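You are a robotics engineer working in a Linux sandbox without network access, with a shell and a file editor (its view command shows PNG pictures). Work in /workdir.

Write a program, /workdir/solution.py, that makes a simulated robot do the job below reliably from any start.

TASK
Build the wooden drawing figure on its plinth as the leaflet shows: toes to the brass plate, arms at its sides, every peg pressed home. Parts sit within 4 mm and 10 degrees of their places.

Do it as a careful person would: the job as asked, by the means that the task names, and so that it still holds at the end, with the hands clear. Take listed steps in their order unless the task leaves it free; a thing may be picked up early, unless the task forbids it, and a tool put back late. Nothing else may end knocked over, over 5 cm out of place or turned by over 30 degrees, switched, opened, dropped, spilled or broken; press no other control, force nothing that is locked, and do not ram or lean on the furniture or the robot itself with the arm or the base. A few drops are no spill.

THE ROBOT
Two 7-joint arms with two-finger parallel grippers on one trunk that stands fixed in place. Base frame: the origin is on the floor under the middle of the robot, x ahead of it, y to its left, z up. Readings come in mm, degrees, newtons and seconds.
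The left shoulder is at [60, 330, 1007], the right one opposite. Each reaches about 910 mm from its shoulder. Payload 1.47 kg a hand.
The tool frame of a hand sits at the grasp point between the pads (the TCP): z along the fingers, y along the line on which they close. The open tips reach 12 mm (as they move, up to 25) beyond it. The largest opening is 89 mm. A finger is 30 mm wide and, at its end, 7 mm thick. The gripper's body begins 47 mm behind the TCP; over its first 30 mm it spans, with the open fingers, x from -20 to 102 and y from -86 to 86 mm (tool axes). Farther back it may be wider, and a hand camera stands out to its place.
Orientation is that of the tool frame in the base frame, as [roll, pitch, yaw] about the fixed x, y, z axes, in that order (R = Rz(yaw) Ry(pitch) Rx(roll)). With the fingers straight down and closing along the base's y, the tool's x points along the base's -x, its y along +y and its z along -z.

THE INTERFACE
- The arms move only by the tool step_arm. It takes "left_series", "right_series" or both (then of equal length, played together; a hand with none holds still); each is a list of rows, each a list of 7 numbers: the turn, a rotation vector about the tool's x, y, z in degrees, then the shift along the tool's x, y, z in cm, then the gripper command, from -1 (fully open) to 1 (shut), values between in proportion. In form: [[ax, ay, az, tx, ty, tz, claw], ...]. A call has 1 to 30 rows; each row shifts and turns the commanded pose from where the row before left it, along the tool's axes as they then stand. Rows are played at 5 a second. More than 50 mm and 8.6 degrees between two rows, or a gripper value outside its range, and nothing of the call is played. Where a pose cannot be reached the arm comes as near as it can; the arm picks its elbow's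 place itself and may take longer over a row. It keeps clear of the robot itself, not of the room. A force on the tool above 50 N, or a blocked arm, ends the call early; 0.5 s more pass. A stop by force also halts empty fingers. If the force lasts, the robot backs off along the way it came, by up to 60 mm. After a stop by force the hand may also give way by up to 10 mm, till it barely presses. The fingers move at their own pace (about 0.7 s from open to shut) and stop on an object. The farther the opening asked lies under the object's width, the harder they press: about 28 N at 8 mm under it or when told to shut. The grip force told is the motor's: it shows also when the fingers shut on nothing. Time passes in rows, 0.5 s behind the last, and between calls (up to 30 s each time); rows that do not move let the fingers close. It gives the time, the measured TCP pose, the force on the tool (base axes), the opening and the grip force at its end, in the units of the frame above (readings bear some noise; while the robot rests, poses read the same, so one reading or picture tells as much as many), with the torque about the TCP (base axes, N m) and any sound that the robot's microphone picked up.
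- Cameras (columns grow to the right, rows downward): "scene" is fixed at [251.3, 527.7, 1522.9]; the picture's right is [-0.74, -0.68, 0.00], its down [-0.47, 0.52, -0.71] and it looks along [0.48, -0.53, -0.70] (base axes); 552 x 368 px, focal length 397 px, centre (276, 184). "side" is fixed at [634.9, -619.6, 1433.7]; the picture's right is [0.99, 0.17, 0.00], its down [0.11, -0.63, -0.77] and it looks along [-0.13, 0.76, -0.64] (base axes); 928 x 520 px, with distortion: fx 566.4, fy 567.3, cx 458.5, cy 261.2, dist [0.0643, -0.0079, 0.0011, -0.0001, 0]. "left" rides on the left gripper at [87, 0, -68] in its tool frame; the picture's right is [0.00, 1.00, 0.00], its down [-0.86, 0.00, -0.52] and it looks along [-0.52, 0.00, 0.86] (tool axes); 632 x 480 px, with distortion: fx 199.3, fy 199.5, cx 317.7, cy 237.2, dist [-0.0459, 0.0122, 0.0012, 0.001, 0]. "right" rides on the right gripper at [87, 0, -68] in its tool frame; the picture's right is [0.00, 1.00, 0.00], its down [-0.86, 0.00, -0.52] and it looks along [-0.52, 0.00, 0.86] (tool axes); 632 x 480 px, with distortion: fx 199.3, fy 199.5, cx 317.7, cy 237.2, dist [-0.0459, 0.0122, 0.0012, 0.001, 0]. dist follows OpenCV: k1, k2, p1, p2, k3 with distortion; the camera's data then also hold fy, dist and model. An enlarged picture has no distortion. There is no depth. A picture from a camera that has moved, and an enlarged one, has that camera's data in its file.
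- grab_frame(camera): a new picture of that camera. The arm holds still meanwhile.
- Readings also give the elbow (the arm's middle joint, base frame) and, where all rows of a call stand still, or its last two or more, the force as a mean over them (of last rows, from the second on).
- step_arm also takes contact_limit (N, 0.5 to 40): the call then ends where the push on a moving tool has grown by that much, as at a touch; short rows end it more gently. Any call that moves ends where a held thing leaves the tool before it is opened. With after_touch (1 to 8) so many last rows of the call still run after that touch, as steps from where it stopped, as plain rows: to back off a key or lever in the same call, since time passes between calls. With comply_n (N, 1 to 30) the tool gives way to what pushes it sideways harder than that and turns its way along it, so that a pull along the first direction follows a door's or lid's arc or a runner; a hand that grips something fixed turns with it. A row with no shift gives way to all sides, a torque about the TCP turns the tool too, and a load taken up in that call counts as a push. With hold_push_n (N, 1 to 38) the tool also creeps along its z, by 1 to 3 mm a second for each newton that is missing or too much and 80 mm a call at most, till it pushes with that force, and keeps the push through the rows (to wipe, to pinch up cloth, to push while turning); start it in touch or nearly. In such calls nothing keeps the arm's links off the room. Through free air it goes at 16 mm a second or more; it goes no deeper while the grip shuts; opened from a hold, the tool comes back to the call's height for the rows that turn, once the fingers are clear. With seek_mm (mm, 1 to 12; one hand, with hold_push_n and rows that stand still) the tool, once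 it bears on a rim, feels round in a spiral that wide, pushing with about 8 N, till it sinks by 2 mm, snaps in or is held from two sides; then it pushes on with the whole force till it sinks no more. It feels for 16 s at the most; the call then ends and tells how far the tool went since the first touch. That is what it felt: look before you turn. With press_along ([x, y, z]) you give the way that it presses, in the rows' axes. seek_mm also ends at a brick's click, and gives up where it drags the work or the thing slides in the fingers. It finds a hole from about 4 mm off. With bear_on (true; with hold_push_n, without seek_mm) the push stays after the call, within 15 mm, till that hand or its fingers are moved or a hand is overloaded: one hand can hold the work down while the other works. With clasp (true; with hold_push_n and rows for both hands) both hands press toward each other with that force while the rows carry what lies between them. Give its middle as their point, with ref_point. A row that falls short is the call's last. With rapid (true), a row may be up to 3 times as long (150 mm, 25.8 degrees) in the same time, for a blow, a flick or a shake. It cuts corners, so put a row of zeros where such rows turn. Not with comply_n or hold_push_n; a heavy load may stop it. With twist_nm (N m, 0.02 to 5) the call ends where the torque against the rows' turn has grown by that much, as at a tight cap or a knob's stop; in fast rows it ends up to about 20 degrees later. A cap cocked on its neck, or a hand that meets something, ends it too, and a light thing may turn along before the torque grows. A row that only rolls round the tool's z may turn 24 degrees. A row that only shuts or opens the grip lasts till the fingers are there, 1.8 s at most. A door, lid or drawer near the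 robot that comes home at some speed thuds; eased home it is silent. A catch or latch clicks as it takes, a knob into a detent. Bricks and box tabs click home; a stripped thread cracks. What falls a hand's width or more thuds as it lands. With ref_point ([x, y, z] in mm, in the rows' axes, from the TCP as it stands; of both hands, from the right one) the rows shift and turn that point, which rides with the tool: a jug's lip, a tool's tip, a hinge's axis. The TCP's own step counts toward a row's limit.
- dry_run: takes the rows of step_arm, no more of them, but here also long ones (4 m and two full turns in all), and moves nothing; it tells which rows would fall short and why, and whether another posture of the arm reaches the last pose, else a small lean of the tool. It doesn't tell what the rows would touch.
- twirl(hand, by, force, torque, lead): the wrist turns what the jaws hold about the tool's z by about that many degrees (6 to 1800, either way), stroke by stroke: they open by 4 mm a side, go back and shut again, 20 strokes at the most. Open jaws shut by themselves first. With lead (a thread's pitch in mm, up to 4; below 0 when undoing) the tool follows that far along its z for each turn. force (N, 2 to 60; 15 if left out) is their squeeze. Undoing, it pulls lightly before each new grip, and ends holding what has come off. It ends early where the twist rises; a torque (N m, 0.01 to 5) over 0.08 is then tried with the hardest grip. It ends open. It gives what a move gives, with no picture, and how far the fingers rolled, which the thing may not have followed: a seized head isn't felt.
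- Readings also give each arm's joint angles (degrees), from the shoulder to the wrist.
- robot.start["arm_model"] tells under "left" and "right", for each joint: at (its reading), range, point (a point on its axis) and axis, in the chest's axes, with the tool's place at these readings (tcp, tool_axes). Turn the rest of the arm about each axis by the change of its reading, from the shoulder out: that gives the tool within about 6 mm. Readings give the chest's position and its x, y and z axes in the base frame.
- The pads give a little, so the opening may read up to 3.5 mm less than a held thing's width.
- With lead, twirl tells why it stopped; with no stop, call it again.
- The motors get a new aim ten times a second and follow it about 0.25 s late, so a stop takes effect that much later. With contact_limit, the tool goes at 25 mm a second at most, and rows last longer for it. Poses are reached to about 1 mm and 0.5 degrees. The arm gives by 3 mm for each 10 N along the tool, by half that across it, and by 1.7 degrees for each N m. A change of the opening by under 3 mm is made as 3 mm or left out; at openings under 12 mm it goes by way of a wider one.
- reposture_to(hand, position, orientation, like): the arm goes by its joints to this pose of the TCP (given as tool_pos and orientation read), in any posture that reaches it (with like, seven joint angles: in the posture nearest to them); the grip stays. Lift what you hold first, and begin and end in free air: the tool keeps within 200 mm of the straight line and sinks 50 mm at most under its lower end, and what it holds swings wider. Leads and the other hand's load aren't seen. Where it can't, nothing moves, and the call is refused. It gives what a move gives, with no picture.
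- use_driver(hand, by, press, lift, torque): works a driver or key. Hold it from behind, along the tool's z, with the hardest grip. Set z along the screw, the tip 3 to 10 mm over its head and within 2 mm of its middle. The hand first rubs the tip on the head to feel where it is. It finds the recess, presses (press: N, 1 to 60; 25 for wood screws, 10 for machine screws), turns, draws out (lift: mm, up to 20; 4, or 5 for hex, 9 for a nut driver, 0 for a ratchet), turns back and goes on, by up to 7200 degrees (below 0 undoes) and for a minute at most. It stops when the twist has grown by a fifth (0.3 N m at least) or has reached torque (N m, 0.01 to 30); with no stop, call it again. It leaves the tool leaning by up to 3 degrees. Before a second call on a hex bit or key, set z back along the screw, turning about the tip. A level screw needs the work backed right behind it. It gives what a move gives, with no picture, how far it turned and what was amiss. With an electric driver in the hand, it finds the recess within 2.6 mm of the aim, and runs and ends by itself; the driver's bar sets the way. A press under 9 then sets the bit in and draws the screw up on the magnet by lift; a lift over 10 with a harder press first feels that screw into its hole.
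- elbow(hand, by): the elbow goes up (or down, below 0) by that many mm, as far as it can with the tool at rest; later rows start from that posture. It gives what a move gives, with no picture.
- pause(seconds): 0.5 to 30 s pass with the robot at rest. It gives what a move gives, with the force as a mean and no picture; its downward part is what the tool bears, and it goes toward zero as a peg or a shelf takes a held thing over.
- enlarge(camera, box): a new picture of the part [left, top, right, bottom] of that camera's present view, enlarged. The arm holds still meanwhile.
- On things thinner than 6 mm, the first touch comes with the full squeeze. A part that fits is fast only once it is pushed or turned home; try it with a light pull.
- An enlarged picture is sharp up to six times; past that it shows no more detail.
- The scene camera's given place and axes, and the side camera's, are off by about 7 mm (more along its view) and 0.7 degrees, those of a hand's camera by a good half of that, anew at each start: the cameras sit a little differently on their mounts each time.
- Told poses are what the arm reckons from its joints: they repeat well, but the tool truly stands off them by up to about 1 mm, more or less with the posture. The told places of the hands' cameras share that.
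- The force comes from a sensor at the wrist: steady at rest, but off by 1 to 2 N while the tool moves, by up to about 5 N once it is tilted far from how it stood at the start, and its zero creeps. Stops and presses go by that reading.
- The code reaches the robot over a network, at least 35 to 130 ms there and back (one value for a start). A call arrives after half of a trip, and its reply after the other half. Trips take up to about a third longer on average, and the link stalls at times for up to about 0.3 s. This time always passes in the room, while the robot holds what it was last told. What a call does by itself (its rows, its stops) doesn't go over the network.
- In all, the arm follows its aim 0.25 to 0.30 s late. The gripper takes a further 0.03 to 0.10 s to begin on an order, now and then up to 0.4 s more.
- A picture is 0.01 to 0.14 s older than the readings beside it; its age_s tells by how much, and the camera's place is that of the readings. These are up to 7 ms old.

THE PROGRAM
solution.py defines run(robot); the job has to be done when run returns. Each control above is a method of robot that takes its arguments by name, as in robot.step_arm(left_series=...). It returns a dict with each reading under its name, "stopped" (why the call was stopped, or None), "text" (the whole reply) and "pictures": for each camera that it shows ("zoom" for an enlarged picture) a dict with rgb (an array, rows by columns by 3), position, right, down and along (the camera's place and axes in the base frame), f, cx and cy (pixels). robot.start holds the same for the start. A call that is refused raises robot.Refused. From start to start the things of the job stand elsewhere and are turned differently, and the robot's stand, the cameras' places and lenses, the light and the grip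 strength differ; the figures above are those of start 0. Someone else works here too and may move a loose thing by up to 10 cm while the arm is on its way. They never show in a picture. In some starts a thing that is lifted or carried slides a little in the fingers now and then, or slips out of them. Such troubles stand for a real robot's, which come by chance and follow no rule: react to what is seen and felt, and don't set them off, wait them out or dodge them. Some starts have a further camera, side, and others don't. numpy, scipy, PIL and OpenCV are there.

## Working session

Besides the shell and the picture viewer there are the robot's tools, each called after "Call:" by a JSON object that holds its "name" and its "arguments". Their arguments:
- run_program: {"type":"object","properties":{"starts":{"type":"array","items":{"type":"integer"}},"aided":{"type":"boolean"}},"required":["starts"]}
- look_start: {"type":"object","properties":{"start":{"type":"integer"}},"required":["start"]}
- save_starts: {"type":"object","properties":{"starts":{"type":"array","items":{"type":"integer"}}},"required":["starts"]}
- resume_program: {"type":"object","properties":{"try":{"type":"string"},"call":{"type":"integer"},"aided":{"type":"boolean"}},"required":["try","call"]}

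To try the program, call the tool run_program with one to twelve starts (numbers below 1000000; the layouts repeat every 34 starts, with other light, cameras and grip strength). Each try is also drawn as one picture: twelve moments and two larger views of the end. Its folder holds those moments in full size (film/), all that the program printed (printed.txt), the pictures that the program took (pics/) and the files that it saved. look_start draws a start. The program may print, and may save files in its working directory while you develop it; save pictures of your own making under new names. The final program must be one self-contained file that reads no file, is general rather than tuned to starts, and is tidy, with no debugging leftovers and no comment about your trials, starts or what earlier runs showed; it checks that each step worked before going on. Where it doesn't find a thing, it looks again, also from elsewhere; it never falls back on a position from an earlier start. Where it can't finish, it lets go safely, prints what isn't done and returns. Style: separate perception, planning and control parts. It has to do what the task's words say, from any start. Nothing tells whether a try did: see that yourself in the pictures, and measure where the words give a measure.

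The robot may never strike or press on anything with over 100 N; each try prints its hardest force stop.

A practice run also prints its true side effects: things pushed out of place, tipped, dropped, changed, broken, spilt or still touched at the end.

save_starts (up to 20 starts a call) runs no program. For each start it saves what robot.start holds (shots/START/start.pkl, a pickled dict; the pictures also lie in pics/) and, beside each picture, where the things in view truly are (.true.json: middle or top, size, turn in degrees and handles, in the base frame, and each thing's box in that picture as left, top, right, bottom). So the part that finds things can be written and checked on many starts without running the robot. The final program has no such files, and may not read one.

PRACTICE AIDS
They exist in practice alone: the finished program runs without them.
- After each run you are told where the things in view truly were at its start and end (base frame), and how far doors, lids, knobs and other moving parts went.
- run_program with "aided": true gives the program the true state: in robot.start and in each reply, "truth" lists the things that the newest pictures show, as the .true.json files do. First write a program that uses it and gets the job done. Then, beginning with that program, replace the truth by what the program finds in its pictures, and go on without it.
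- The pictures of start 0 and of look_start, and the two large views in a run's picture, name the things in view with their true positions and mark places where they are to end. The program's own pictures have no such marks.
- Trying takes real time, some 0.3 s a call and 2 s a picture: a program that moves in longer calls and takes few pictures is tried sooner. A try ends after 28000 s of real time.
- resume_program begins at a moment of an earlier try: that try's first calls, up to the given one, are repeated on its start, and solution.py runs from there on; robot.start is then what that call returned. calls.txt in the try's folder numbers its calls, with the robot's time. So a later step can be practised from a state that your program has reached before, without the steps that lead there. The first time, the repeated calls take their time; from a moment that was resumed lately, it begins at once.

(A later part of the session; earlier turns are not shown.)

```bash
cd /workdir; cat src/70_grips.py
```

```text
@dataclass(eq=False)
class Grip:
    """A way to hold a part."""
    tool: np.ndarray  # the tool's pose in the part's frame
    width: float
    cost: float = 0.0

    def resembles(self, grip):
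        return abs(self.width - grip.width) < 1 and apart(self.tool, grip.tool)[1] < 25


@dataclass(eq=False)
class Stance:
    """One hand with a grip on a part in a given pose."""
    side: str
    grip: Grip
    frame: np.ndarray  # the part's pose
    opening: float  # with which the fingers come and go
    cost: float

    @property
    def tool(self):
        return self.frame @ self.grip.tool


# Where the parts can be pinched: the middle between the pads, the line of closing, the width, a cost.
PINCHES = {
    FOOT: [((0, -2, 6), X, 17.5, 0), ((0, 0, 16.9), X, 16.1, 0.8), ((0, -16, 4.5), X, 18, 1), ((0, -19, 4.5), Z, 8.3, 0),
           ((0, -10.9, 4.5), Y, 39, 2), ((0, 0, 16.9), Y, 16.1, 1.5)],
    SHIN: [((0, 0, 37), Y, 19.6, 0), ((0, 0, 57), Y, 19.1, 0.8), ((0, 0, 28), Z, 72, 2)],
    THIGH: [((0, 0, 39), Y, 26.2, 0), ((0, 0, 58), Y, 23.1, 1.2), ((0, 0, 29), Z, 74, 2)],
    PELVIS: [((0, 0, 9), Y, 35.2, 0), ((0, 0, 9), X, 55.4, 4), ((0, 0, 17), Z, 34, 2)],
    WAIST: [((0, 0, 10), Y, 28.1, 0), ((0, 0, 6), Z, 28, 2), ((0, 0, -4), Y, 6, 3)],
    CHEST: [((0, 0, 44), Y, 33.5, 0), ((0, 0, 44), X, 55.2, 5), ((0, 0, 27), Z, 54, 0)],
    NECK: [((0, 0, 7), Y, 14.8, 0), ((0, 0, 3.5), Z, 23, 2), ((0, 0, -4), Y, 6, 2)],
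    HEAD: [((0, 0, 21), Y, 28, 0), ((0, 0, 14.6), Z, 45.3, 4), ((0, 0, -4), Y, 6, 3)],
    ARM: [((20, 0, 1.2), Y, 19.6, 0), ((20, 0, -23.4), Y, 16.4, 1), ((20, 0, -23.4), X, 16.4, 3), ((20, 0, -76), Y, 14, 3),
          ((20, 0, -76), X, 14, 4)]}
OFFSETS = {0: 0, 5: 0.25, -5: 0.25, 10: 1.2, -10: 1.2}  # of a pinch from the middle of the pads, with costs
DEPTHS = {4: 2.2, 5.5: 1.1, 7.5: 0.4, 11: 0, 16: 0}  # of a pinch behind the fingertips, with costs


@functools.cache
def grips_of(shape):
    """The grips on a shape, in families of one orientation."""
    families = []
    for centre, axis, width, cost in PINCHES[shape]:
        signs = (1, -1) if shape.symmetry == 1 or axis is Z else (1,)
        angles = (0,) if axis is Z and not shape.symmetry else range(0, 360, 15)
        for sign, angle in itertools.product(signs, angles):
            along = turn(axis, angle) @ np.roll(axis, 1)
            rotation = np.stack([np.cross(sign * axis, along), sign * axis, along], 1)
            points = (shape.skin - centre) @ rotation
            wide = points[np.abs(points[:, 1]) > width / 2 + 0.8]
            families.append([
                Grip(pose(rotation, centre + rotation @ (offset, 0, depth - fingertip(width))), width,
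                     cost + OFFSETS[offset] + DEPTHS[depth])
                for offset, depth in itertools.product(OFFSETS, DEPTHS)
                if points[:, 2].min() > depth - 64 and not ((np.abs(wide[:, 0] - offset) < 17) & (wide[:, 2] < depth + 1)).any()])
    return [family for family in families if family]


def rough_grips(part):
    """Grips from above across the whole of a lying part, in any direction. They serve to move it into the open."""
    families = []
    for azimuth, tilt in itertools.product(range(0, 360, 6), (0, 20, -20)):
        rotation = part.pose[:3, :3].T @ turn(Z, azimuth) @ turn(Y, tilt) @ DOWN
        points = part.shape.skin @ rotation
        low, high = (points[sign * points[:, 1] > (sign * points[:, 1]).max() - 0.4].mean(0) for sign in (-1, 1))
        middle, width, skew = (low + high) / 2, np.ptp(points[:, 1]), angle_between(high - low, Y)
        if width < FULL_OPENING - 8 and skew < 35:
            families.append([Grip(pose(rotation, rotation @ (middle + (offset, 0, depth - fingertip(width)))), width,
                                  skew / 12 + (offset / 11) ** 2 + DEPTHS.get(depth, 3.5))
                             for offset, depth in itertools.product(range(-14, 15, 2), (2.5, 4, 5.5, 7.5))
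                             if abs(offset) + abs(high[0] - low[0]) / 2 < 15.5])
    return [family for family in families if family]


def top_of(shape):
    """The point of a part's top that lies over its peg."""
    entries, exits = np.array([hull.span(np.zeros(3), Z) for hull in shape.hulls]).T
    return exits[entries < exits].max() * Z


def pokes(point):
    """The ways to set the shut fingertips on a point from above, in families of one."""
    corners = np.c_[rectangle(13.5, 7), np.full(4, fingertip(0))]
    families = []
    for tilt, azimuth, roll in itertools.product((0, 15, 30, 45, 60), range(0, 360, 15), range(0, 360, 90)):
        rotation = turn(Z, azimuth) @ turn(Y, tilt) @ DOWN @ turn(Z, roll)
        heights = corners @ rotation[2]
        tip = corners[heights < heights.min() + 0.5].mean(0)
        families.append([Grip(pose(rotation, point - rotation @ tip), 0, tilt / 30)])
    return families


def spins(shape, count=24):
    """The turns about its axis after which a shape is the same; so many of them for a round one."""
    return [pose(turn(Z, angle)) for angle in np.arange(0, 360, 360 / (shape.symmetry or count))]


def doorstep(shape, frame):
    """The shift from a part's seat to where its straight way there begins. A hanging arm comes from the side."""
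    return (PEG + 16) * Z + (38 * frame[:3, 0] if shape is ARM and lean(frame) < 10 else 0)


class Site:
    """The room for a hand at one part. The hand comes from straight above and leaves that way."""

    TAKING, LEAVING = {16: 0, 7: 0.8}, {5: 0}  # by how much the fingers may be opened beyond the part, with costs
    MARGINS = {3.5: 0, 1.5: 1}  # kept beside the hand, with costs

    def __init__(self, shape, frame, others):
        self.shape, self.frame = shape, frame
        self.bare, self.full = Relief(others), Relief(others + [Thing(shape, frame)])
        self.spaces = {side: Space(side, self.full) for side in SIDES}

    def frames(self):
        """The part's like poses; among those of a round part is one with its y level."""
        frame = self.frame
        if not self.shape.symmetry and lean(frame) > 5:
            frame = frame @ pose(turn(Z, np.degrees(np.arctan2(frame[2, 1], frame[2, 0]))))
        return [frame @ spin for spin in spins(self.shape)]

    def _crowding(self, relief, opening, rotation, origins, leeway):
        """A cost for each place of the tool, by how near the hand comes to anything."""
        points = Gripper.at(opening).points @ rotation.T
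        points = points[relief.headroom(points + origins.mean(0), 22) < 18]
        costs = np.full(len(origins), np.inf)
        for margin, cost in self.MARGINS.items():
            room = relief.headroom(origins[:, None] + points, max(margin - leeway, 0)).min(1, initial=np.inf) + leeway
            costs = np.minimum(costs, cost + np.interp(room, (0.8, 3), (1.2, 0), left=np.inf))
        return costs

    def stances(self, families, gaps, sides=SIDES, exact=False, leeway=0.0):
        """For each hand and each grip that has room and can be reached, the best stance; if exact, at no like pose."""
        best = {}
        for frame, family in itertools.product([self.frame] if exact else self.frames(), families):
            rotation, width = frame[:3, :3] @ family[0].tool[:3, :3], family[0].width
            origins = place(frame, [grip.tool[:3, 3] for grip in family])
            if rotation[2, 2] > 0.3 or (Gripper.at(width).coarse @ rotation[2]).min() + origins[:, 2].max() < TABLE - leeway:
                continue
            shut = self._crowding(self.bare, width, rotation, origins, leeway)
            if np.isinf(shut).all():
                continue
            openings = np.minimum(width + np.array(list(gaps)), FULL_OPENING)
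            opened = np.array([cost + self._crowding(self.full, opening, rotation, origins, leeway)
                               for opening, cost in zip(openings, gaps.values())])
            costs = np.maximum(shut, opened.min(0))
            for side in sides if np.isfinite(costs).any() else ():
                effort = 0.5 * self.spaces[side].effort(pose(rotation, origins[np.argmin(costs)]))
                for grip, cost, opening in zip(family, costs + effort, openings[opened.argmin(0)]):
                    if cost < (best[side, grip].cost if (side, grip) in best else np.inf):
                        best[side, grip] = Stance(side, grip, frame, opening, cost)
        return best

    def workable(self, stance):
        """Whether the arm can go down to a stance and up again, with the part."""
        load = place(inverse(stance.grip.tool), self.shape.skin[::12])
        space = Space(stance.side, self.bare, None, stance.opening, load)
        outside = shifted(stance.tool, doorstep(self.shape, self.frame))
        if self.shape is ARM and self.bare.headroom(place(outside, Gripper.at(stance.opening).points), 7).min() < 0:
            return False
        return all(space.posture(tool, None, rise)[0] is not None
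                   for tool, rise in ((stance.tool, 45), (outside, space.rise_needed(outside))))


@dataclass
class Handover:
    """A part changes hands in the air."""
    giver: str
    frame: np.ndarray  # the part's pose
    grip: Grip  # the taker's
    joints: dict  # for each side, its posture there
    cost: float

    GAP = 12  # by how much the fingers are opened beyond the part
    RUN_UP = 110  # the straight way along their fingers on which the hands come and go
    DIRECTIONS = np.array([Z, -Z] + [bearing(a, e) for a in range(0, 360, 15) for e in range(-75, 76, 15)], np.float32)

    @classmethod
    @functools.cache
    def _sweeps(cls, width):
        """The corners of the room that each finger and the rest of a hand take as they open and draw back."""
        grippers, sweeps = [Gripper.at(width), Gripper.at(width + cls.GAP)], []
        for numbers in ((0, 2), (1, 3), range(4, len(grippers[0].hulls))):
            corners = np.concatenate([gripper.hulls[n].corners for gripper in grippers for n in numbers])
            sweeps.append(Hull(np.concatenate([corners, corners - cls.RUN_UP * Z])).corners)
        return sweeps

    @classmethod
    def extents(cls, grip, sign):
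        """How far those three reach out in each of the directions, or against them."""
        return np.array([(np.float32(sign * place(grip.tool, corners)) @ cls.DIRECTIONS.T).max(0)
                         for corners in cls._sweeps(grip.width)])

    @classmethod
    def gaps(cls, giving, takers):
        """For the extents of several takers, how thick a slab fits between each and the giver."""
        gaps, left = np.full(len(takers), np.inf), np.arange(len(takers))
        for own, piece in itertools.product(cls.extents(giving, 1), range(3)):
            gaps[left] = np.minimum(gaps[left], -(takers[left, piece] + own).min(1))
            left = left[gaps[left] > 0]
        return gaps


class Planner:
    """The way of a part to its seat: which hand takes it how, and whether it changes hands."""

    HANDOVER, CLEARING = 4.0, 11.0  # the costs of a change of hands, and of laying a part elsewhere first

    def __init__(self, scene, step):
        self.scene, self.shape = scene, step.shape
        self.goal = Site(step.shape, scene.target(step), scene.things())
        self.placings = self.goal.stances(grips_of(step.shape), Site.LEAVING)
        for stance in self.placings.values():
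            stance.cost += self._pressing(stance)
        self._takers = {}

    @staticmethod
    def _pressing(stance):
        """Pegs are best pressed along the fingers."""
        return 0.8 * (angle_between(stance.tool[:3, 2], -Z) / 90) ** 2

    def _takings(self, giver, giving):
        """The grips with which the other hand can take the part over and place it, and their costs."""
        if giver not in self._takers:
            placings = [stance for (side, _), stance in self.placings.items() if side != giver]
            grips = [Grip(spin @ stance.grip.tool, stance.grip.width, stance.grip.cost + stance.cost + self.HANDOVER)
                     for stance in placings for spin in spins(self.shape, 12)]
            extents = np.array([Handover.extents(grip, -1) for grip in grips]).reshape(-1, 3, len(Handover.DIRECTIONS))
            self._takers[giver] = grips, extents, np.array([grip.cost for grip in grips])
        grips, extents, costs = self._takers[giver]
        return grips, costs + np.interp(Handover.gaps(giving, extents), (2, 4, 8), (2, 0.6, 0), left=np.inf)

    def _meeting(self, giver, giving, taking):
        """The best place and orientation for both hands to hold the part at once."""
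        tools = {giver: giving.tool, other(giver): taking.tool}
        left, right = (tools[side][:3, 2] for side in SIDES)
        across = unit(right - left)
        ahead = unit(left + right + 1e-3 * tools["left"][:3, 0])
        ahead = unit(ahead - across * (ahead @ across))
        axes = np.array([ahead, across, np.cross(ahead, across)])
        spaces = {side: Space(side, self.goal.bare, None, 50, place(inverse(tools[side]), self.shape.skin[::12])) for side in SIDES}
        front = self.scene.front()
        options = []
        for x, y, z in itertools.product((50, 110), range(-240, 241, 60), (870, 930, 1000, 1080, 1140)):
            options += [((z - 870) / 90 + abs(y) / 200 + abs(yaw) / 100, (front + x, y, z), yaw) for yaw in (0, -30, 30)]
        best = None
        for cost, spot, yaw in sorted(options):
            if best is not None and cost + 2.5 > best.cost:
                break
            for pitch in range(0, 360 if left @ right < -0.7 else 121, 30):
                rotation = turn(Z, yaw) @ turn(Y, pitch) @ axes
                frame = pose(rotation, spot - rotation @ self.shape.middle)
                joints, effort = self._both_arms(spaces, {side: frame @ tools[side] for side in SIDES})
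                if joints is not None and (best is None or cost + effort < best.cost):
                    best = Handover(giver, frame, taking, joints, cost + effort)
        return best

    @staticmethod
    def _both_arms(spaces, tools):
        """Postures for the two hands at one part, from which each can draw back; and their cost."""
        backs = {side: tools[side] @ pose(None, -Handover.RUN_UP * Z) for side in SIDES}
        if any(spaces[side].rise_needed(tool) for side in SIDES for tool in (tools[side], backs[side])):
            return None, np.inf
        if any(np.isinf(spaces[side].effort(tools[side])) for side in SIDES):
            return None, np.inf
        joints, efforts = zip(*(spaces[side].posture(tools[side]) for side in SIDES))
        if any(posture is None for posture in joints):
            return None, np.inf
        between = gaps(LINKAGES["left"].balls(joints[0]), Linkage.RADII, LINKAGES["right"].balls(joints[1]), Linkage.RADII)
        between[11:, 11:] = np.inf
        drawn = (LINKAGES[side].follow(posture, backs[side]) for side, posture in zip(SIDES, joints))
        if between.min() < 15 or not all(back is not None and spaces[side].arm_clear(back) for side, back in zip(SIDES, drawn)):
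            return None, np.inf
        return dict(zip(SIDES, joints)), 0.5 * sum(efforts)

    def handover(self, giver, giving, tries=4):
        """The best change of hands from a grip, with the cost of all that follows."""
        grips, costs = self._takings(giver, giving)
        tried = []
        for n in np.argsort(costs)[:np.isfinite(costs).sum()]:
            if len(tried) < tries and all(apart(grips[n].tool, tool)[1] > 25 for tool in tried):
                tried.append(grips[n].tool)
                meeting = self._meeting(giver, giving, grips[n])
                if meeting is not None:
                    return meeting
        return None

    def pick(self, parts, failures):
        """The cheapest way to take up one of several like parts: the part, a stance, and whether it is only to be moved.

        Grips that resemble those that have failed cost more."""
        sites = {part: Site(part.shape, part.pose, self.scene.things([part])) for part in parts}

        def options(families_of, **more):
            found = [(stance.cost + stance.grip.cost + 2.5 * sum(stance.grip.resembles(grip) for grip in failures), part, stance)
                     for part, site in sites.items() for stance in site.stances(families_of(part), Site.TAKING, **more).values()]
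            return sorted(found, key=lambda option: option[0])

        best, lowest = (None, None, False), self.CLEARING + 12
        proper = options(lambda part: grips_of(part.shape))
        direct = [(cost + self.placings[stance.side, stance.grip].cost, part, stance) for cost, part, stance in proper
                  if (stance.side, stance.grip) in self.placings]
        for cost, part, stance in sorted(direct, key=lambda option: option[0]):
            if cost < lowest and sites[part].workable(stance) and self.goal.workable(self.placings[stance.side, stance.grip]):
                best, lowest = (part, stance, False), cost
        indirect = [(cost + self._takings(stance.side, stance.grip)[1].min(initial=np.inf), part, stance)
                    for cost, part, stance in proper[:150] if cost + self.HANDOVER + 1 < lowest]
        for cost, part, stance in sorted(indirect, key=lambda option: option[0])[:6]:
            if cost < lowest and sites[part].workable(stance) and self.handover(stance.side, stance.grip):
                best, lowest = (part, stance, False), cost
        hemmed = [part for part in parts if part.base is None and not in_the_open(sites[part].bare, part.middle)]
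        if lowest > self.CLEARING and (hemmed or best[0] is None):
            sites = {part: sites[part] for part in hemmed or parts}
            for cost, part, stance in options(rough_grips, exact=True):
                if cost + self.CLEARING < lowest and sites[part].workable(stance):
                    best, lowest = (part, stance, True), cost + self.CLEARING
        self.note = lowest, bool(direct) and best[1] is not None and (best[1].side, best[1].grip) in self.placings
        return best

    def placing(self, side, grip):
        """The stance in which a hand can set the part on its seat with the grip that it really has."""
        for leeway in (0.5, 1.5):
            for stance in self.goal.stances([[grip]], Site.LEAVING, [side], leeway=leeway).values():
                return stance
        return None


def corrected(tool, change):
    """A tool pose that follows a part's change of place and heading, but hardly one of height and none of tilt."""
    pinch = place(tool, 18 * Z)
    shift = np.clip(place(change, pinch) - pinch, (-10, -10, -0.7), (10, 10, 0.7))
    rotation = from_rotvec(to_rotvec(change[:3, :3]) * Z) @ tool[:3, :3]
    return pose(rotation, pinch + shift - 18 * rotation[:, 2])


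def in_the_open(relief, point, margin=55):
    return relief.headroom(np.r_[point[:2], TABLE + 1], margin) > 0


def laying(scene, side, grip, shape, near):
    """A tool pose that lays a held part on a free spot, as flat as may be and with its top toward the robot."""
    relief, hold = Relief(scene.things()), inverse(grip.tool)
    part, hand = place(hold, shape.skin), Gripper.at(grip.width).points

    def lowest(rotation):
        return min((part @ rotation[2]).min(), (hand @ rotation[2]).min() - 1.5)

    tilt = min(range(-45, 46, 5), key=lambda t: (place(hold, shape.middle) @ (turn(Y, t) @ DOWN)[2]
                                                - lowest(turn(Y, t) @ DOWN) + abs(t) / 40))
    space, middles = Space(side, relief, None, grip.width + 10, part[::12]), [board.middle for board in scene.boards]
    xs = scene.front() + np.arange(30, 121, 30)
    ys = np.arange(min(middle[1] for middle in middles) - 240, max(middle[1] for middle in middles) + 241, 20)
    spots = sorted((np.array([x, y, 0]) for x in xs for y in ys if in_the_open(relief, np.array([x, y]), 70)),
                   key=lambda spot: np.linalg.norm(spot[:2] - near[:2]) + 0.5 * abs(spot[0] - xs[1]) + 0.5 * abs(spot[1]))
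    best, least = None, np.inf
    for (rank, spot), yaw in itertools.product(enumerate(spots[:12]), range(0, 360, 20)):
        rotation = turn(Z, yaw) @ turn(Y, tilt) @ DOWN
        middle = rotation @ place(hold, shape.middle)
        tool = pose(rotation, spot - middle * [1, 1, 0] + (TABLE - lowest(rotation)) * Z)
        cost = 0.1 * rank + 1.5 * (1 + (rotation @ hold[:3, 2])[0]) + 0.5 * space.effort(tool)
        if (cost < least and relief.headroom(place(tool, Gripper.at(grip.width + 10).points), 8).min() > 0
                and space.posture(tool, None, space.rise_needed(tool))[0] is not None):
            best, least = tool, cost
    return best


def camera_pose(eye, target, up, lift=18.0):
    """The tool pose that puts its camera at an eye, with a target so many degrees over the picture's middle."""
    sight = unit(target - eye)
    right = unit(np.cross(sight, up))
    local = np.cos(np.radians(lift)) * EYE_AXES[2] - np.sin(np.radians(lift)) * EYE_AXES[1]
    rotation = np.stack([right, sight, np.cross(right, sight)], 1) @ np.stack([Y, local, np.cross(Y, local)])
    return pose(rotation, eye - rotation @ EYE)


def viewpoint(space, now, probes, covers, elevations, other_eyes=()):
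    """A posture from which the camera sees most of some points, and across the lines of sight of other eyes."""
    target, options = probes.mean(0), []
    for azimuth, elevation in itertools.product(range(0, 360, 20), elevations):
        direction = bearing(azimuth, elevation)
        cost = 8 * hidden(probes, target + 250 * direction, covers, -0.5).mean()
        cost += 5 * max((abs(direction @ unit(eye - target)) for eye in other_eyes), default=0) ** 2
        options += [(cost + distance / 90, direction, distance) for distance in (170, 220, 290, 380)]
    best, lowest = None, np.inf
    for cost, direction, distance in sorted(options, key=lambda option: option[0]):
        if cost + 1 > lowest:
            break
        for roll in range(0, 360, 60):
            tool = camera_pose(target + distance * direction, target, turn(direction, roll) @ Z)
            if space.within_reach(tool) and not space.rise_needed(tool):
                joints, effort = space.posture(tool, now)
                if cost + 0.3 * effort < lowest:
                    best, lowest = joints, cost + 0.3 * effort
    return best
```

```bash
cd /workdir; cat src/80_hand.py src/85_rig.py
```

```text
# ======================================================================================================================
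# CONTROL
# ======================================================================================================================

class Setback(Exception):
    """A step did not go as planned; the job looks again and tries anew."""


class Link:
    """The calls to the robot, with the newest readings and a count of the snaps heard."""

    def __init__(self, robot):
        self.robot = robot
        self.readings = dict(robot.start)
        self.snaps = 0

    def call(self, name, **arguments):
        reply = getattr(self.robot, name)(**arguments)
        self.readings.update(reply)
        self.snaps += sum(line.count("snap") for line in reply["text"].splitlines() if line.startswith("heard"))
        return reply


class Hand:
    """One arm with its gripper. Rows are relative, so the pose last commanded is kept here."""

    def __init__(self, link, side):
        self.link, self.side, self.linkage = link, side, LINKAGES[side]
        self.aim = self.tool
        self.claw = 1 - 2 * min(self.opening / FULL_OPENING, 1)
        self.shape = None  # of the part in the fingers
        self.hold = None  # how it is held

    def _reading(self, name):
        return np.array(self.link.readings[f"{self.side}_{name}"], float)

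    @property
    def tool(self):
        roll, pitch, yaw = self._reading("orientation")
        return pose(turn(Z, yaw) @ turn(Y, pitch) @ turn(X, roll), self._reading("tool_pos"))

    @property
    def joints(self):
        return self._reading("joint angles")

    @property
    def opening(self):
        return float(self._reading("opening"))

    @property
    def force(self):
        return self._reading("ft_force")

    @property
    def part(self):
        """The part in the fingers, where it is now."""
        return Thing(self.shape, self.tool @ inverse(self.hold.tool))

    def holds(self, width):
        return width - 5 < self.opening < width + 2.5

    def _play(self, rows, **options):
        rows = [[float(value) for value in (*row, self.claw)] for row in rows]
        return self.link.call("step_arm", **{f"{self.side}_series": rows}, **options)["stopped"]

    def rest(self, rows=1):
        self._play([np.zeros(6)] * rows)

    def grip(self, opening):
        self.claw = float(np.clip(1 - 2 * opening / FULL_OPENING, -1, 1))
        self.rest()

    def glide(self, target, step=25.0, **options):
        """Moves the aim on a straight line, by at most so many mm a row. Gives the reason if the arm was stopped."""
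        start = self.aim
        spin, shift = to_rotvec(start[:3, :3].T @ target[:3, :3]), target[:3, 3] - start[:3, 3]
        count = int(max(np.linalg.norm(shift) / step, np.degrees(np.linalg.norm(spin)) / 4)) + 1
        rows = [np.r_[np.degrees(spin), (start[:3, :3] @ from_rotvec(spin * n / count)).T @ shift / 10] / count
                for n in range(count)] + [np.zeros(6)]
        for first in range(0, len(rows), 30):
            stopped = self._play(rows[first:first + 30], **options)
            if stopped:
                self.rest(2)
                self.aim = self.tool
                return stopped
        self.aim = target
        return None

    def move(self, target, step=25.0, **options):
        """Goes straight to a pose through free air, and checks that it got there."""
        stopped = self.glide(target, step, **options)
        distance, angle = apart(self.tool, target)
        if stopped or distance > 3 or angle > 2:
            self.aim = self.tool
            raise Setback(f"the {self.side} hand was held up: {stopped or 'out of reach'}")

    def creep(self, target, limit=4.0, step=4.0):
        """Goes slowly toward a pose, allowing for the way the arm now stands off its aim, and stops at a touch."""
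        offset = np.clip(self.aim[:3, 3] - self.tool[:3, 3], -1.5, 1.5)
        return self.glide(shifted(target, offset), step, contact_limit=limit)

    def press(self, at, unloaded, limit, deepest):
        """Pushes straight down on a point, harder and harder till a snap is heard. Tells whether there was one.

        The arm gives under the load, so its aim is set ahead by that much and the tool stays over the point."""
        path, snaps, lever = self.tool, self.link.snaps, at - self.tool[:3, 3]
        for _ in range(24):
            force = self.force - unloaded
            if self.link.snaps > snaps or force[2] > limit or self.tool[2, 3] < deepest:
                break
            touching = force[2] > 1.2
            path[:3, 3] = np.r_[path[:2, 3] + 0.15 * force[:2] * touching, self.tool[2, 3] - 1.6 * (not touching)]
            shift, spin = self.linkage.give(self.joints, (force[2] + 3) * touching * Z, self.tool[:3, 3] + lever)
            if self.glide(pose(from_rotvec(-spin) @ path[:3, :3], path[:3, 3] - shift)):
                break
        path[2, 3] = self.tool[2, 3]
        self.glide(path, 4)
        return self.link.snaps > snaps

    def swing(self, joints):
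        """Goes to a posture on a straight line in joint space, in stages short enough to stay on that line."""
        start = self.joints
        count = int(np.abs((joints - start) / [60, 50, 70, 60, 110, 70, 200]).max()) + 1
        for stage in np.linspace(start, joints, count + 1)[1:]:
            target = self.linkage.tool(stage)
            r = target[:3, :3]
            pitch = np.arctan2(-r[2, 0], np.hypot(r[0, 0], r[1, 0]))
            angles = np.degrees([np.arctan2(r[2, 1], r[2, 2]), pitch, np.arctan2(r[1, 0], r[0, 0])])
            try:
                stopped = self.link.call("reposture_to", hand=self.side, position=target[:3, 3].tolist(),
                                         orientation=angles.tolist(), like=stage.tolist())["stopped"]
            except self.link.robot.Refused as refusal:
                raise Setback(f"the {self.side} arm refused a posture: {refusal}") from None
            self.aim = target
            if stopped or apart(self.tool, target)[0] > 5:
                self.rest(2)
                self.aim = self.tool
                raise Setback(f"the {self.side} arm was held up: {stopped}")



class Rig:
    """Both arms with their cameras: travels through free air and takes pictures."""

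    # For the left camera, and mirrored for the right one: the eye, what it looks at, and which way is up.
    TOUR = np.array([((400, 70, 1060), (630, 200, 750), Z), ((670, 60, 1085), (620, 70, 750), -Y),
                     ((640, 320, 1085), (615, 260, 750), X), ((430, 420, 1060), (620, 170, 750), Z)])
    MIRRORS = {"left": np.array([1, 1, 1]), "right": np.array([1, -1, 1])}

    def __init__(self, robot):
        self.link = Link(robot)
        self.hands = {side: Hand(self.link, side) for side in SIDES}
        self.mounts = {side: Mount() for side in SIDES}
        self.lenses = {side: {key: robot.start["pictures"][side][key] for key in ("f", "cx", "cy")} for side in SIDES}
        self.relief = Relief(UNSEEN)
        self.random = np.random.default_rng(0)

    def space(self, side, alone=False):
        hand, partner = self.hands[side], self.hands[other(side)]
        load = place(inverse(hand.hold.tool), hand.shape.skin[::12]) if hand.shape else None
        space = Space(side, self.relief, None if alone else partner.joints, hand.opening, load)
        if not alone:
            present = gaps(hand.linkage.balls(hand.joints), Linkage.RADII, space.other_balls, Linkage.RADII).min()
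            space.gap = min(space.gap, present - 3)
        return space

    def withdraw(self, side):
        """Lifts a hand straight up into free air."""
        hand = self.hands[side]
        rise = self.space(side).rise_needed(hand.aim)
        if rise > 1:
            hand.move(shifted(hand.aim, rise * Z))

    def park(self, side):
        hand, parked = self.hands[side], pose(DOWN @ turn(Y, 20), self.MIRRORS[side] * (350, 380, 1100))
        if apart(hand.tool, parked)[0] > 10:
            self.travel(side, self.space(side, alone=True).posture(parked)[0], make_way=False)

    def travel(self, side, joints, make_way=True, beyond=()):
        """Goes through free air to a posture. The other arm makes way, also for the postures that are to follow."""
        if joints is None:
            raise Setback(f"the {side} arm has no posture for its next place")
        hand = self.hands[side]
        self.withdraw(side)
        if make_way:
            space = self.space(side)
            space.gap = Space.GAP
            if not space.arm_clear(np.vstack([np.linspace(hand.joints, joints, 30)[1:], *beyond])).all():
                self.park(other(side))
        route = self.space(side).route(hand.joints, joints, self.random)
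        if route is None:
            raise Setback(f"the {side} arm found no free way")
        for posture in route:
            hand.swing(posture)

    def come_over(self, side, tool, least=0.0):
        """Brings a hand into free air straight over a pose, in a posture from which it can go down to it."""
        hand, space = self.hands[side], self.space(side, alone=True)
        joints, _ = space.posture(tool, hand.joints, max(space.rise_needed(tool), least))
        below = None if joints is None else hand.linkage.follow(joints, tool)
        self.travel(side, joints, beyond=[] if below is None else [below])

    def observe(self, side, probes, covers, elevations, span, other_eyes=()):
        """Takes a camera to where it sees some points well, and a picture from there; None where there is no such place."""
        space = self.space(side)
        space.gap = Space.GAP + 15
        partner = self.hands[other(side)]
        covers = covers + [Thing(Gripper.at(partner.opening), partner.tool)]
        joints = viewpoint(space, self.hands[side].joints, probes, covers, elevations, other_eyes)
        if joints is None:
            return None
        self.travel(side, joints, make_way=False)
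        self.hands[side].rest()
        return self.picture(side, probes.mean(0), span)

    def picture(self, side, centre, span):
        """An enlarged picture that is so many mm high around a point."""
        lens = self.lenses[side]
        right, down, along = EYE_AXES @ (place(inverse(self.hands[side].tool), centre) - EYE)
        pixel = np.array([lens["cx"], lens["cy"]]) + lens["f"] * np.array([right, down]) / along
        return self._enlarged(side, pixel, 480 * along / (lens["f"] * span))

    def _enlarged(self, side, pixel, zoom):
        size = np.array([632, 480])
        half = size / 2 / np.clip(zoom, 1.2, 6)
        pixel = np.clip(pixel, half, size - half)
        reply = self.link.call("enlarge", camera=side, box=np.r_[pixel - half, pixel + half].tolist())
        grippers = [Thing(Gripper.at(hand.opening), hand.tool) for hand in self.hands.values()]
        return View(reply["pictures"]["zoom"], self.mounts[side], grippers)

    def fingers(self, side):
        """A hand's fingers and a view of them, which shows how the camera sits."""
        hand = self.hands[side]
        hand.grip(40)
        view = self._enlarged(side, (self.lenses[side]["cx"], 300), 3)
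        return Thing(finger_plates(hand.opening), hand.tool), view

    def tour(self, spread):
        """Views of the whole table, from places that stray from the usual ones by about a spread."""
        views = []
        for side in SIDES:
            self.park(other(side))
            for eye, target, up in self.TOUR * self.MIRRORS[side]:
                eye = eye + spread * self.random.uniform(-1, 1, 3)
                space = self.space(side)
                for drawn in (0, 0.15, 0.3, 0.45):
                    tool = camera_pose(eye + drawn * (space.linkage.shoulder - eye) * (1, 1, 0), target, up)
                    rise = space.rise_needed(tool)
                    tool = camera_pose(place(tool, EYE) + 1.3 * rise * Z, target, up)
                    joints = None if space.rise_needed(tool) else space.posture(tool, self.hands[side].joints)[0]
                    if joints is not None:
                        self.travel(side, joints)
                        self.hands[side].rest()
                        views.append(self._enlarged(side, (self.lenses[side]["cx"], 172), 1.9))
                        break
        return views
```

```bash
cd /workdir; cat src/90_job.py
```

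```text
class Job:
    """Builds the figure step by step, checking each move, and tries anew after a setback."""

    TRIES = 2  # for each step
    SEEN = 0.4  # the agreement from which a part counts as being where it is expected

    def __init__(self, robot):
        self.rig = Rig(robot)
        self.hands = self.rig.hands
        self.scene = None
        self.pressed = {"plinth"}  # the places whose pegs are home
        self.doubts = []  # parts that may have moved a little
        self.lost = True  # whether the whole table has to be looked over
        self.surveys = 0
        self.failed_grips = []

    def run(self):
        for shape in dict.fromkeys(step.shape for step in STEPS):
            steps, self.failed_grips = [step for step in STEPS if step.shape is shape], []
            for _ in range(self.TRIES * len(steps)):
                try:
                    self.update(steps)
                    waiting = [step for step in steps if step.name not in self.pressed]
                    self.advance(max(waiting, key=self._urgency))
                except Setback as setback:
                    print(f"{shape.name}: {setback}")
                    self.recover()
                if all(step.name in self.pressed for step in steps):
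                    break
            else:
                break
        self.finish()

    def _urgency(self, step):
        """Of two like steps, one that is begun comes first, then the one farther from the robot."""
        return step.name in self.scene.figure, self.scene.target(step)[0, 3]

    def advance(self, step):
        if step.name not in self.scene.figure:
            planner = Planner(self.scene, step)
            parts = [part for part in self.scene.loose if part.shape is step.shape]
            if not parts:
                raise Setback("it was not found")
            part, stance, only_move = planner.pick(parts, self.failed_grips)
            if part is None:
                self.lost = True
                raise Setback("there is no way to take it")
            hand = self.pick_up(part, stance, only_move)
            if only_move:
                return self.lay_down(hand)
            self.insert(*self.ready_to_place(hand, step), step)
        if step.name not in self.pressed:
            self.press_from_above(step)
        print(f"{step.name}: pressed home")

    # ---- looking

    def _map(self, without=()):
        self.rig.relief = Relief(self.scene.things(without))

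    def update(self, steps):
        """Brings the scene up to date as far as is needed."""
        while self.doubts and not self.lost:
            part = self.doubts.pop()
            self.lost = not self.inspect(part.middle, [part.shape])
        if not self.lost:
            wanted = any(step.name not in self.scene.figure for step in steps)
            self.lost = wanted and not any(part.shape is steps[0].shape for part in self.scene.loose)
        if self.lost:
            self.survey()
        self._map()

    def survey(self):
        """Looks over the whole table and then closely at each part that seems to lie about."""
        rig, before = self.rig, self.scene
        rig.relief = Relief(UNSEEN + (before.things() if before else []))
        views = rig.tour(min(25 * self.surveys, 60))
        self.surveys += 1
        calibration = {} if before else dict(mounts=rig.mounts.values(), fixed=[rig.fingers(side) for side in SIDES])
        survey = Survey(views)
        scene = survey.fixtures(**calibration)
        if scene is None:
            raise Setback("the plinth or a board was not found")
        survey.known_parts(scene, before, self.pressed)
        settle(scene.things(), views, loose_views=views, **calibration)
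        self.scene, self.doubts, self.lost = scene, [], False
        self._map()
        for guess in survey.strays(scene, 10):
            if scene.missing() and not covered(guess.middle, scene.loose):
                self.inspect(guess.middle, scene.missing())

    def inspect(self, point, shapes):
        """Looks at a place from two sides, and enters the part that lies there in the scene."""
        rig, known, views = self.rig, self.scene.things(), []
        probes = point + 9 * np.array([X, -X, Y, -Y, Z])
        span = 50 + 2.2 * max(shape.radius for shape in shapes)
        for side in SIDES if point[1] > 0 else SIDES[::-1]:
            rig.park(other(side))
            while len(views) < 2:
                view = rig.observe(side, probes, known, (40, 55, 70), span, [view.eye for view in views])
                if view is None:
                    break
                views.append(view)
            if len(views) == 2:
                break
        score, part = max((match_near(shape, point, views, known) for shape in set(shapes)), key=lambda pair: pair[0])
        if score < 0.6 or any(overlap(part, thing) > 3 for thing in known):
            return False
        self.scene.loose.append(part)
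        self._map()
        return True

    def measure_hold(self, hand, views):
        """Finds how the part really sits in the fingers."""
        part = hand.part
        if not hand.holds(hand.hold.width) and hand.opening < 3:
            raise Setback("it slipped out of the fingers")
        if fit_held(part, hand.tool, views, self.scene.things()) < self.SEEN:
            raise Setback("it does not show in the fingers")
        hand.hold.tool = inverse(part.pose) @ hand.tool

    def _own_view(self, hand):
        part = hand.part
        centre = part.middle if hand.shape is not ARM else place(part.pose, (12, 0, -20))
        return self.rig.picture(hand.side, centre, min(2 * hand.shape.radius, 80) + 35)

    # ---- handling

    def pick_up(self, part, stance, rough):
        rig, hand, expected = self.rig, self.hands[stance.side], part.pose
        rig.withdraw(hand.side)
        hand.grip(stance.opening)
        rig.come_over(hand.side, stance.tool, 40)
        hand.rest()
        view = rig.picture(hand.side, part.middle, 2 * part.shape.radius + 35)
        self.scene.loose.remove(part)
        self.doubts.append(part)
        score = recheck(part, [view], self.scene.things())
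        distance, angle = unlike(part.shape, part.pose, expected)
        if score < self.SEEN or distance > 3.5 or angle > 10:
            raise Setback("it is not where it was seen")
        tool = corrected(stance.tool, part.pose @ inverse(expected))
        self.failed_grips.append(stance.grip)
        hand.move(shifted(tool, (hand.aim[2, 3] - tool[2, 3]) * Z))
        if hand.creep(tool, 5):
            if hand.tool[2, 3] > tool[2, 3] + 2:
                raise Setback("the fingers met something on their way down")
            hand.glide(shifted(hand.aim, 1.5 * Z))
        hand.grip(0)
        if not (hand.holds(stance.grip.width) or rough and hand.opening > 0.5 * stance.grip.width):
            hand.grip(stance.opening)
            raise Setback("the fingers did not take it as planned")
        hand.shape, hand.hold = part.shape, Grip(stance.grip.tool, stance.grip.width)
        self.doubts.remove(part)
        self._map()
        if hand.glide(shifted(hand.aim, (PEG + 4) * Z), 4, contact_limit=12):
            raise Setback("it did not come up freely")
        if part.shape is ARM:
            hand.move(shifted(tool, doorstep(ARM, part.pose)))
        rig.withdraw(hand.side)
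        if hand.opening < 3:
            raise Setback("it slipped out of the fingers")
        if rough:
            self.failed_grips.pop()
        return hand

    def lay_down(self, hand):
        """Lays the held part on a free spot of the table, where it is looked at anew."""
        tool = laying(self.scene, hand.side, hand.hold, hand.shape, hand.tool[:3, 3])
        if tool is None:
            raise Setback("there is no free spot for it")
        self.rig.come_over(hand.side, tool)
        if hand.creep(tool):
            hand.glide(shifted(hand.aim, 1.0 * Z))
        self.doubts.append(hand.part)
        self.let_go(hand, 10)
        self.rig.withdraw(hand.side)

    @staticmethod
    def let_go(hand, gap):
        hand.grip(max(hand.opening, hand.hold.width) + gap)
        hand.shape = hand.hold = None

    def ready_to_place(self, hand, step):
        """Passes the part to the other hand where that is needed. Gives the hand that is to place it, and its stance."""
        planner = Planner(self.scene, step)
        self.measure_hold(hand, [self._own_view(hand)])
        for _ in range(4):
            stance = planner.placing(hand.side, hand.hold)
            if stance is not None and planner.goal.workable(stance):
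                return hand, stance
            meeting = planner.handover(hand.side, hand.hold)
            if meeting is None:
                break
            hand = self.hand_over(hand, meeting)
        raise Setback("it can't be placed from this grip")

    def hand_over(self, giver, meeting):
        """Gives the hand that holds the part afterwards: still the giver, if the part has slid too far for the plan."""
        rig, taker, grip = self.rig, self.hands[other(giver.side)], meeting.grip

        def grasp(back):
            return giver.part.pose @ grip.tool @ pose(None, -back * Z)

        rig.withdraw(taker.side)
        taker.grip(grip.width + Handover.GAP)
        rig.travel(giver.side, meeting.joints[giver.side])
        rig.travel(taker.side, taker.linkage.follow(meeting.joints[taker.side], grasp(Handover.RUN_UP)), make_way=False)
        start = taker.aim
        try:
            for back in (55, 22):
                taker.move(grasp(back))
                span = min(2 * giver.shape.radius, 80) + 35
                self.measure_hold(giver, [rig.picture(taker.side, grasp(-15)[:3, 3], span), self._own_view(giver)])
                if Handover.gaps(giver.hold, Handover.extents(grip, -1)[None])[0] < 0.5:
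                    return giver
            if taker.creep(grasp(0)) and apart(taker.tool, grasp(0))[0] > 1.5:
                raise Setback("the hands met before the part was reached")
            taker.grip(0)
            if not taker.holds(grip.width):
                raise Setback("the second hand did not take it")
            taker.shape, taker.hold = giver.shape, Grip(grip.tool, grip.width)
            self.let_go(giver, Handover.GAP - 3)
            giver.move(giver.aim @ pose(None, -Handover.RUN_UP * Z))
        finally:
            if taker.shape is None:
                taker.grip(grip.width + Handover.GAP)
                taker.glide(start)
        self.measure_hold(taker, [self._own_view(taker)])
        return taker

    # ---- building

    def _seated_tool(self, hand, step):
        """The tool pose that puts the held part into its place."""
        held = hand.part.pose
        frames = likenesses(step.shape, self.scene.target(step), held)
        return min(frames, key=lambda frame: apart(frame, held)[1]) @ hand.hold.tool

    def _sight(self, hand, step, watching):
        """Measures the held part and its place in the same pictures, from the hand's own camera and from the side."""
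        rig, hole = self.rig, self.scene.target(step)[:3, 3]
        centre = (hole + hand.part.pose[:3, 3]) / 2 + 5 * Z
        span = 75 + 30 * (step.shape.radius > 25)
        views = [rig.picture(hand.side, centre, span + 15)]
        if watching:
            views.append(rig.picture(other(hand.side), centre, span))
        else:
            probes = np.vstack([hole + 7 * np.array([X, -X, Y, -Y]) + Z, place(hand.part.pose, np.outer((-7, -3, 2, 8), Z))])
            views += filter(None, [rig.observe(other(hand.side), probes, self.scene.things(), (12, 25, 40), span, [views[0].eye])])
        self.measure_hold(hand, views)
        part = hand.part
        fit_figure(self.scene, views, [part])
        hand.hold.tool = inverse(part.pose) @ hand.tool
        if min(agreement(self.scene.figure[name], views, self.scene.things() + [part], 0.6) for name in step.bearers) < 0.3:
            self.lost = True
            raise Setback("the figure is not where it was seen")
        return len(views) > 1

    def insert(self, hand, stance, step):
        """Sets the held part's peg into its hole, presses on it and lets go."""
        rig, scene = self.rig, self.scene
        hover = shifted(stance.tool, doorstep(step.shape, stance.frame))
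        rig.come_over(hand.side, hover)
        if hand.creep(hover, 6, 5):
            self.lost = True
            raise Setback("it met something over the figure")
        watching = self._sight(hand, step, False)
        for _ in range(4):
            if hand.creep(shifted(self._seated_tool(hand, step), (PEG + 3.5) * Z), 6):
                raise Setback("it met something over its place")
            self._sight(hand, step, watching)
            seated = self._seated_tool(hand, step)
            if np.linalg.norm((seated - hand.tool)[:2, 3]) > 1.5 or apart(seated, hand.tool)[1] > 2:
                continue
            hand.rest(2)
            unloaded, snaps = hand.force, rig.link.snaps
            stopped = hand.creep(shifted(seated, 1.8 * Z), 4, 2)
            if hand.opening < 3:
                raise Setback("it slipped out of the fingers")
            if not stopped or hand.tool[2, 3] < seated[2, 3] + 5:
                break
            hand.move(shifted(hand.aim, 6 * Z))
        else:
            raise Setback("its peg did not find the hole")
        peg = scene.target(step)[:3, 3]
        pinch = place(hand.tool, 18 * Z)
        if np.linalg.norm((pinch - peg)[:2]) < 14 or step.shape is not ARM:
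            hand.press(peg, unloaded, 22, seated[2, 3] - 3)
        if rig.link.snaps > snaps:
            self.pressed.add(step.name)
        part = scene.figure[step.name] = Thing(step.shape, scene.target(step), scene.plinth, step.seat)
        self.let_go(hand, stance.opening - stance.grip.width)
        self._map()
        rig.withdraw(hand.side)
        self.check(step, other(hand.side) if watching else hand.side)

    def check(self, step, side):
        """Looks whether the part of a step stands in its place, and gives how high it stands over it."""
        part = self.scene.figure[step.name]
        views = [self.rig.picture(side, place(part.pose, 10 * Z), 100)]
        fit_figure(self.scene, views)
        if step.name not in self.pressed and agreement(part, views, self.scene.things(), 0.6) < 0.3:
            del self.scene.figure[step.name]
            self.lost = True
            raise Setback("it does not stand in its place")
        return (part.pose - self.scene.target(step))[2, 3]

    def press_from_above(self, step):
        """Presses a part home with the shut fingertips."""
        rig, scene, part = self.rig, self.scene, self.scene.figure[step.name]
        top = top_of(step.shape)
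        site = Site(step.shape, part.pose, scene.things([part]))
        stances = site.stances(pokes(top + 1.5 * Z), {0: 0}, exact=True, leeway=1.0).values()
        ranked = sorted(stances, key=lambda stance: stance.cost + stance.grip.cost)
        stance = next((stance for stance in ranked if site.spaces[stance.side].posture(stance.tool, None, 40)[0] is not None), None)
        if stance is None:
            raise Setback("its top can't be reached")
        hand = self.hands[stance.side]
        rig.withdraw(hand.side)
        hand.grip(0)
        rig.come_over(hand.side, stance.tool)
        hand.rest()
        self.check(step, hand.side)
        tool = shifted(stance.tool, place(part.pose, top) - place(stance.frame, top))
        hand.move(shifted(tool, 8 * Z))
        hand.rest(2)
        unloaded, snaps = hand.force, rig.link.snaps
        hand.creep(shifted(tool, -1 * Z), 4, 2)
        hand.press(place(part.pose, top), unloaded, 32, tool[2, 3] - 6)
        rig.withdraw(hand.side)
        if rig.link.snaps > snaps:
            self.pressed.add(step.name)
        else:
            raise Setback("no snap was heard")

    # ---- ending

    def recover(self):
        """Gets the hands empty and into free air."""
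        for hand in self.hands.values():
            try:
                if hand.shape is not None and hand.opening < 3:
                    hand.shape = hand.hold = None
                    self.lost = True
                if self.scene is not None:
                    self.rig.relief = Relief(self.scene.things() + self.doubts)
                self.rig.withdraw(hand.side)
                if hand.shape is not None:
                    self.lay_down(hand)
            except Setback as setback:
                print(f"while recovering: {setback}")

    def finish(self):
        for side in SIDES:
            try:
                self.rig.park(side)
            except Setback as setback:
                print(f"while parking: {setback}")
        undone = [step.name for step in STEPS if step.name not in self.pressed]
        print(f"Not done: {', '.join(undone)}." if undone else "The figure is built.")


def run(robot):
    Job(robot).run()
```

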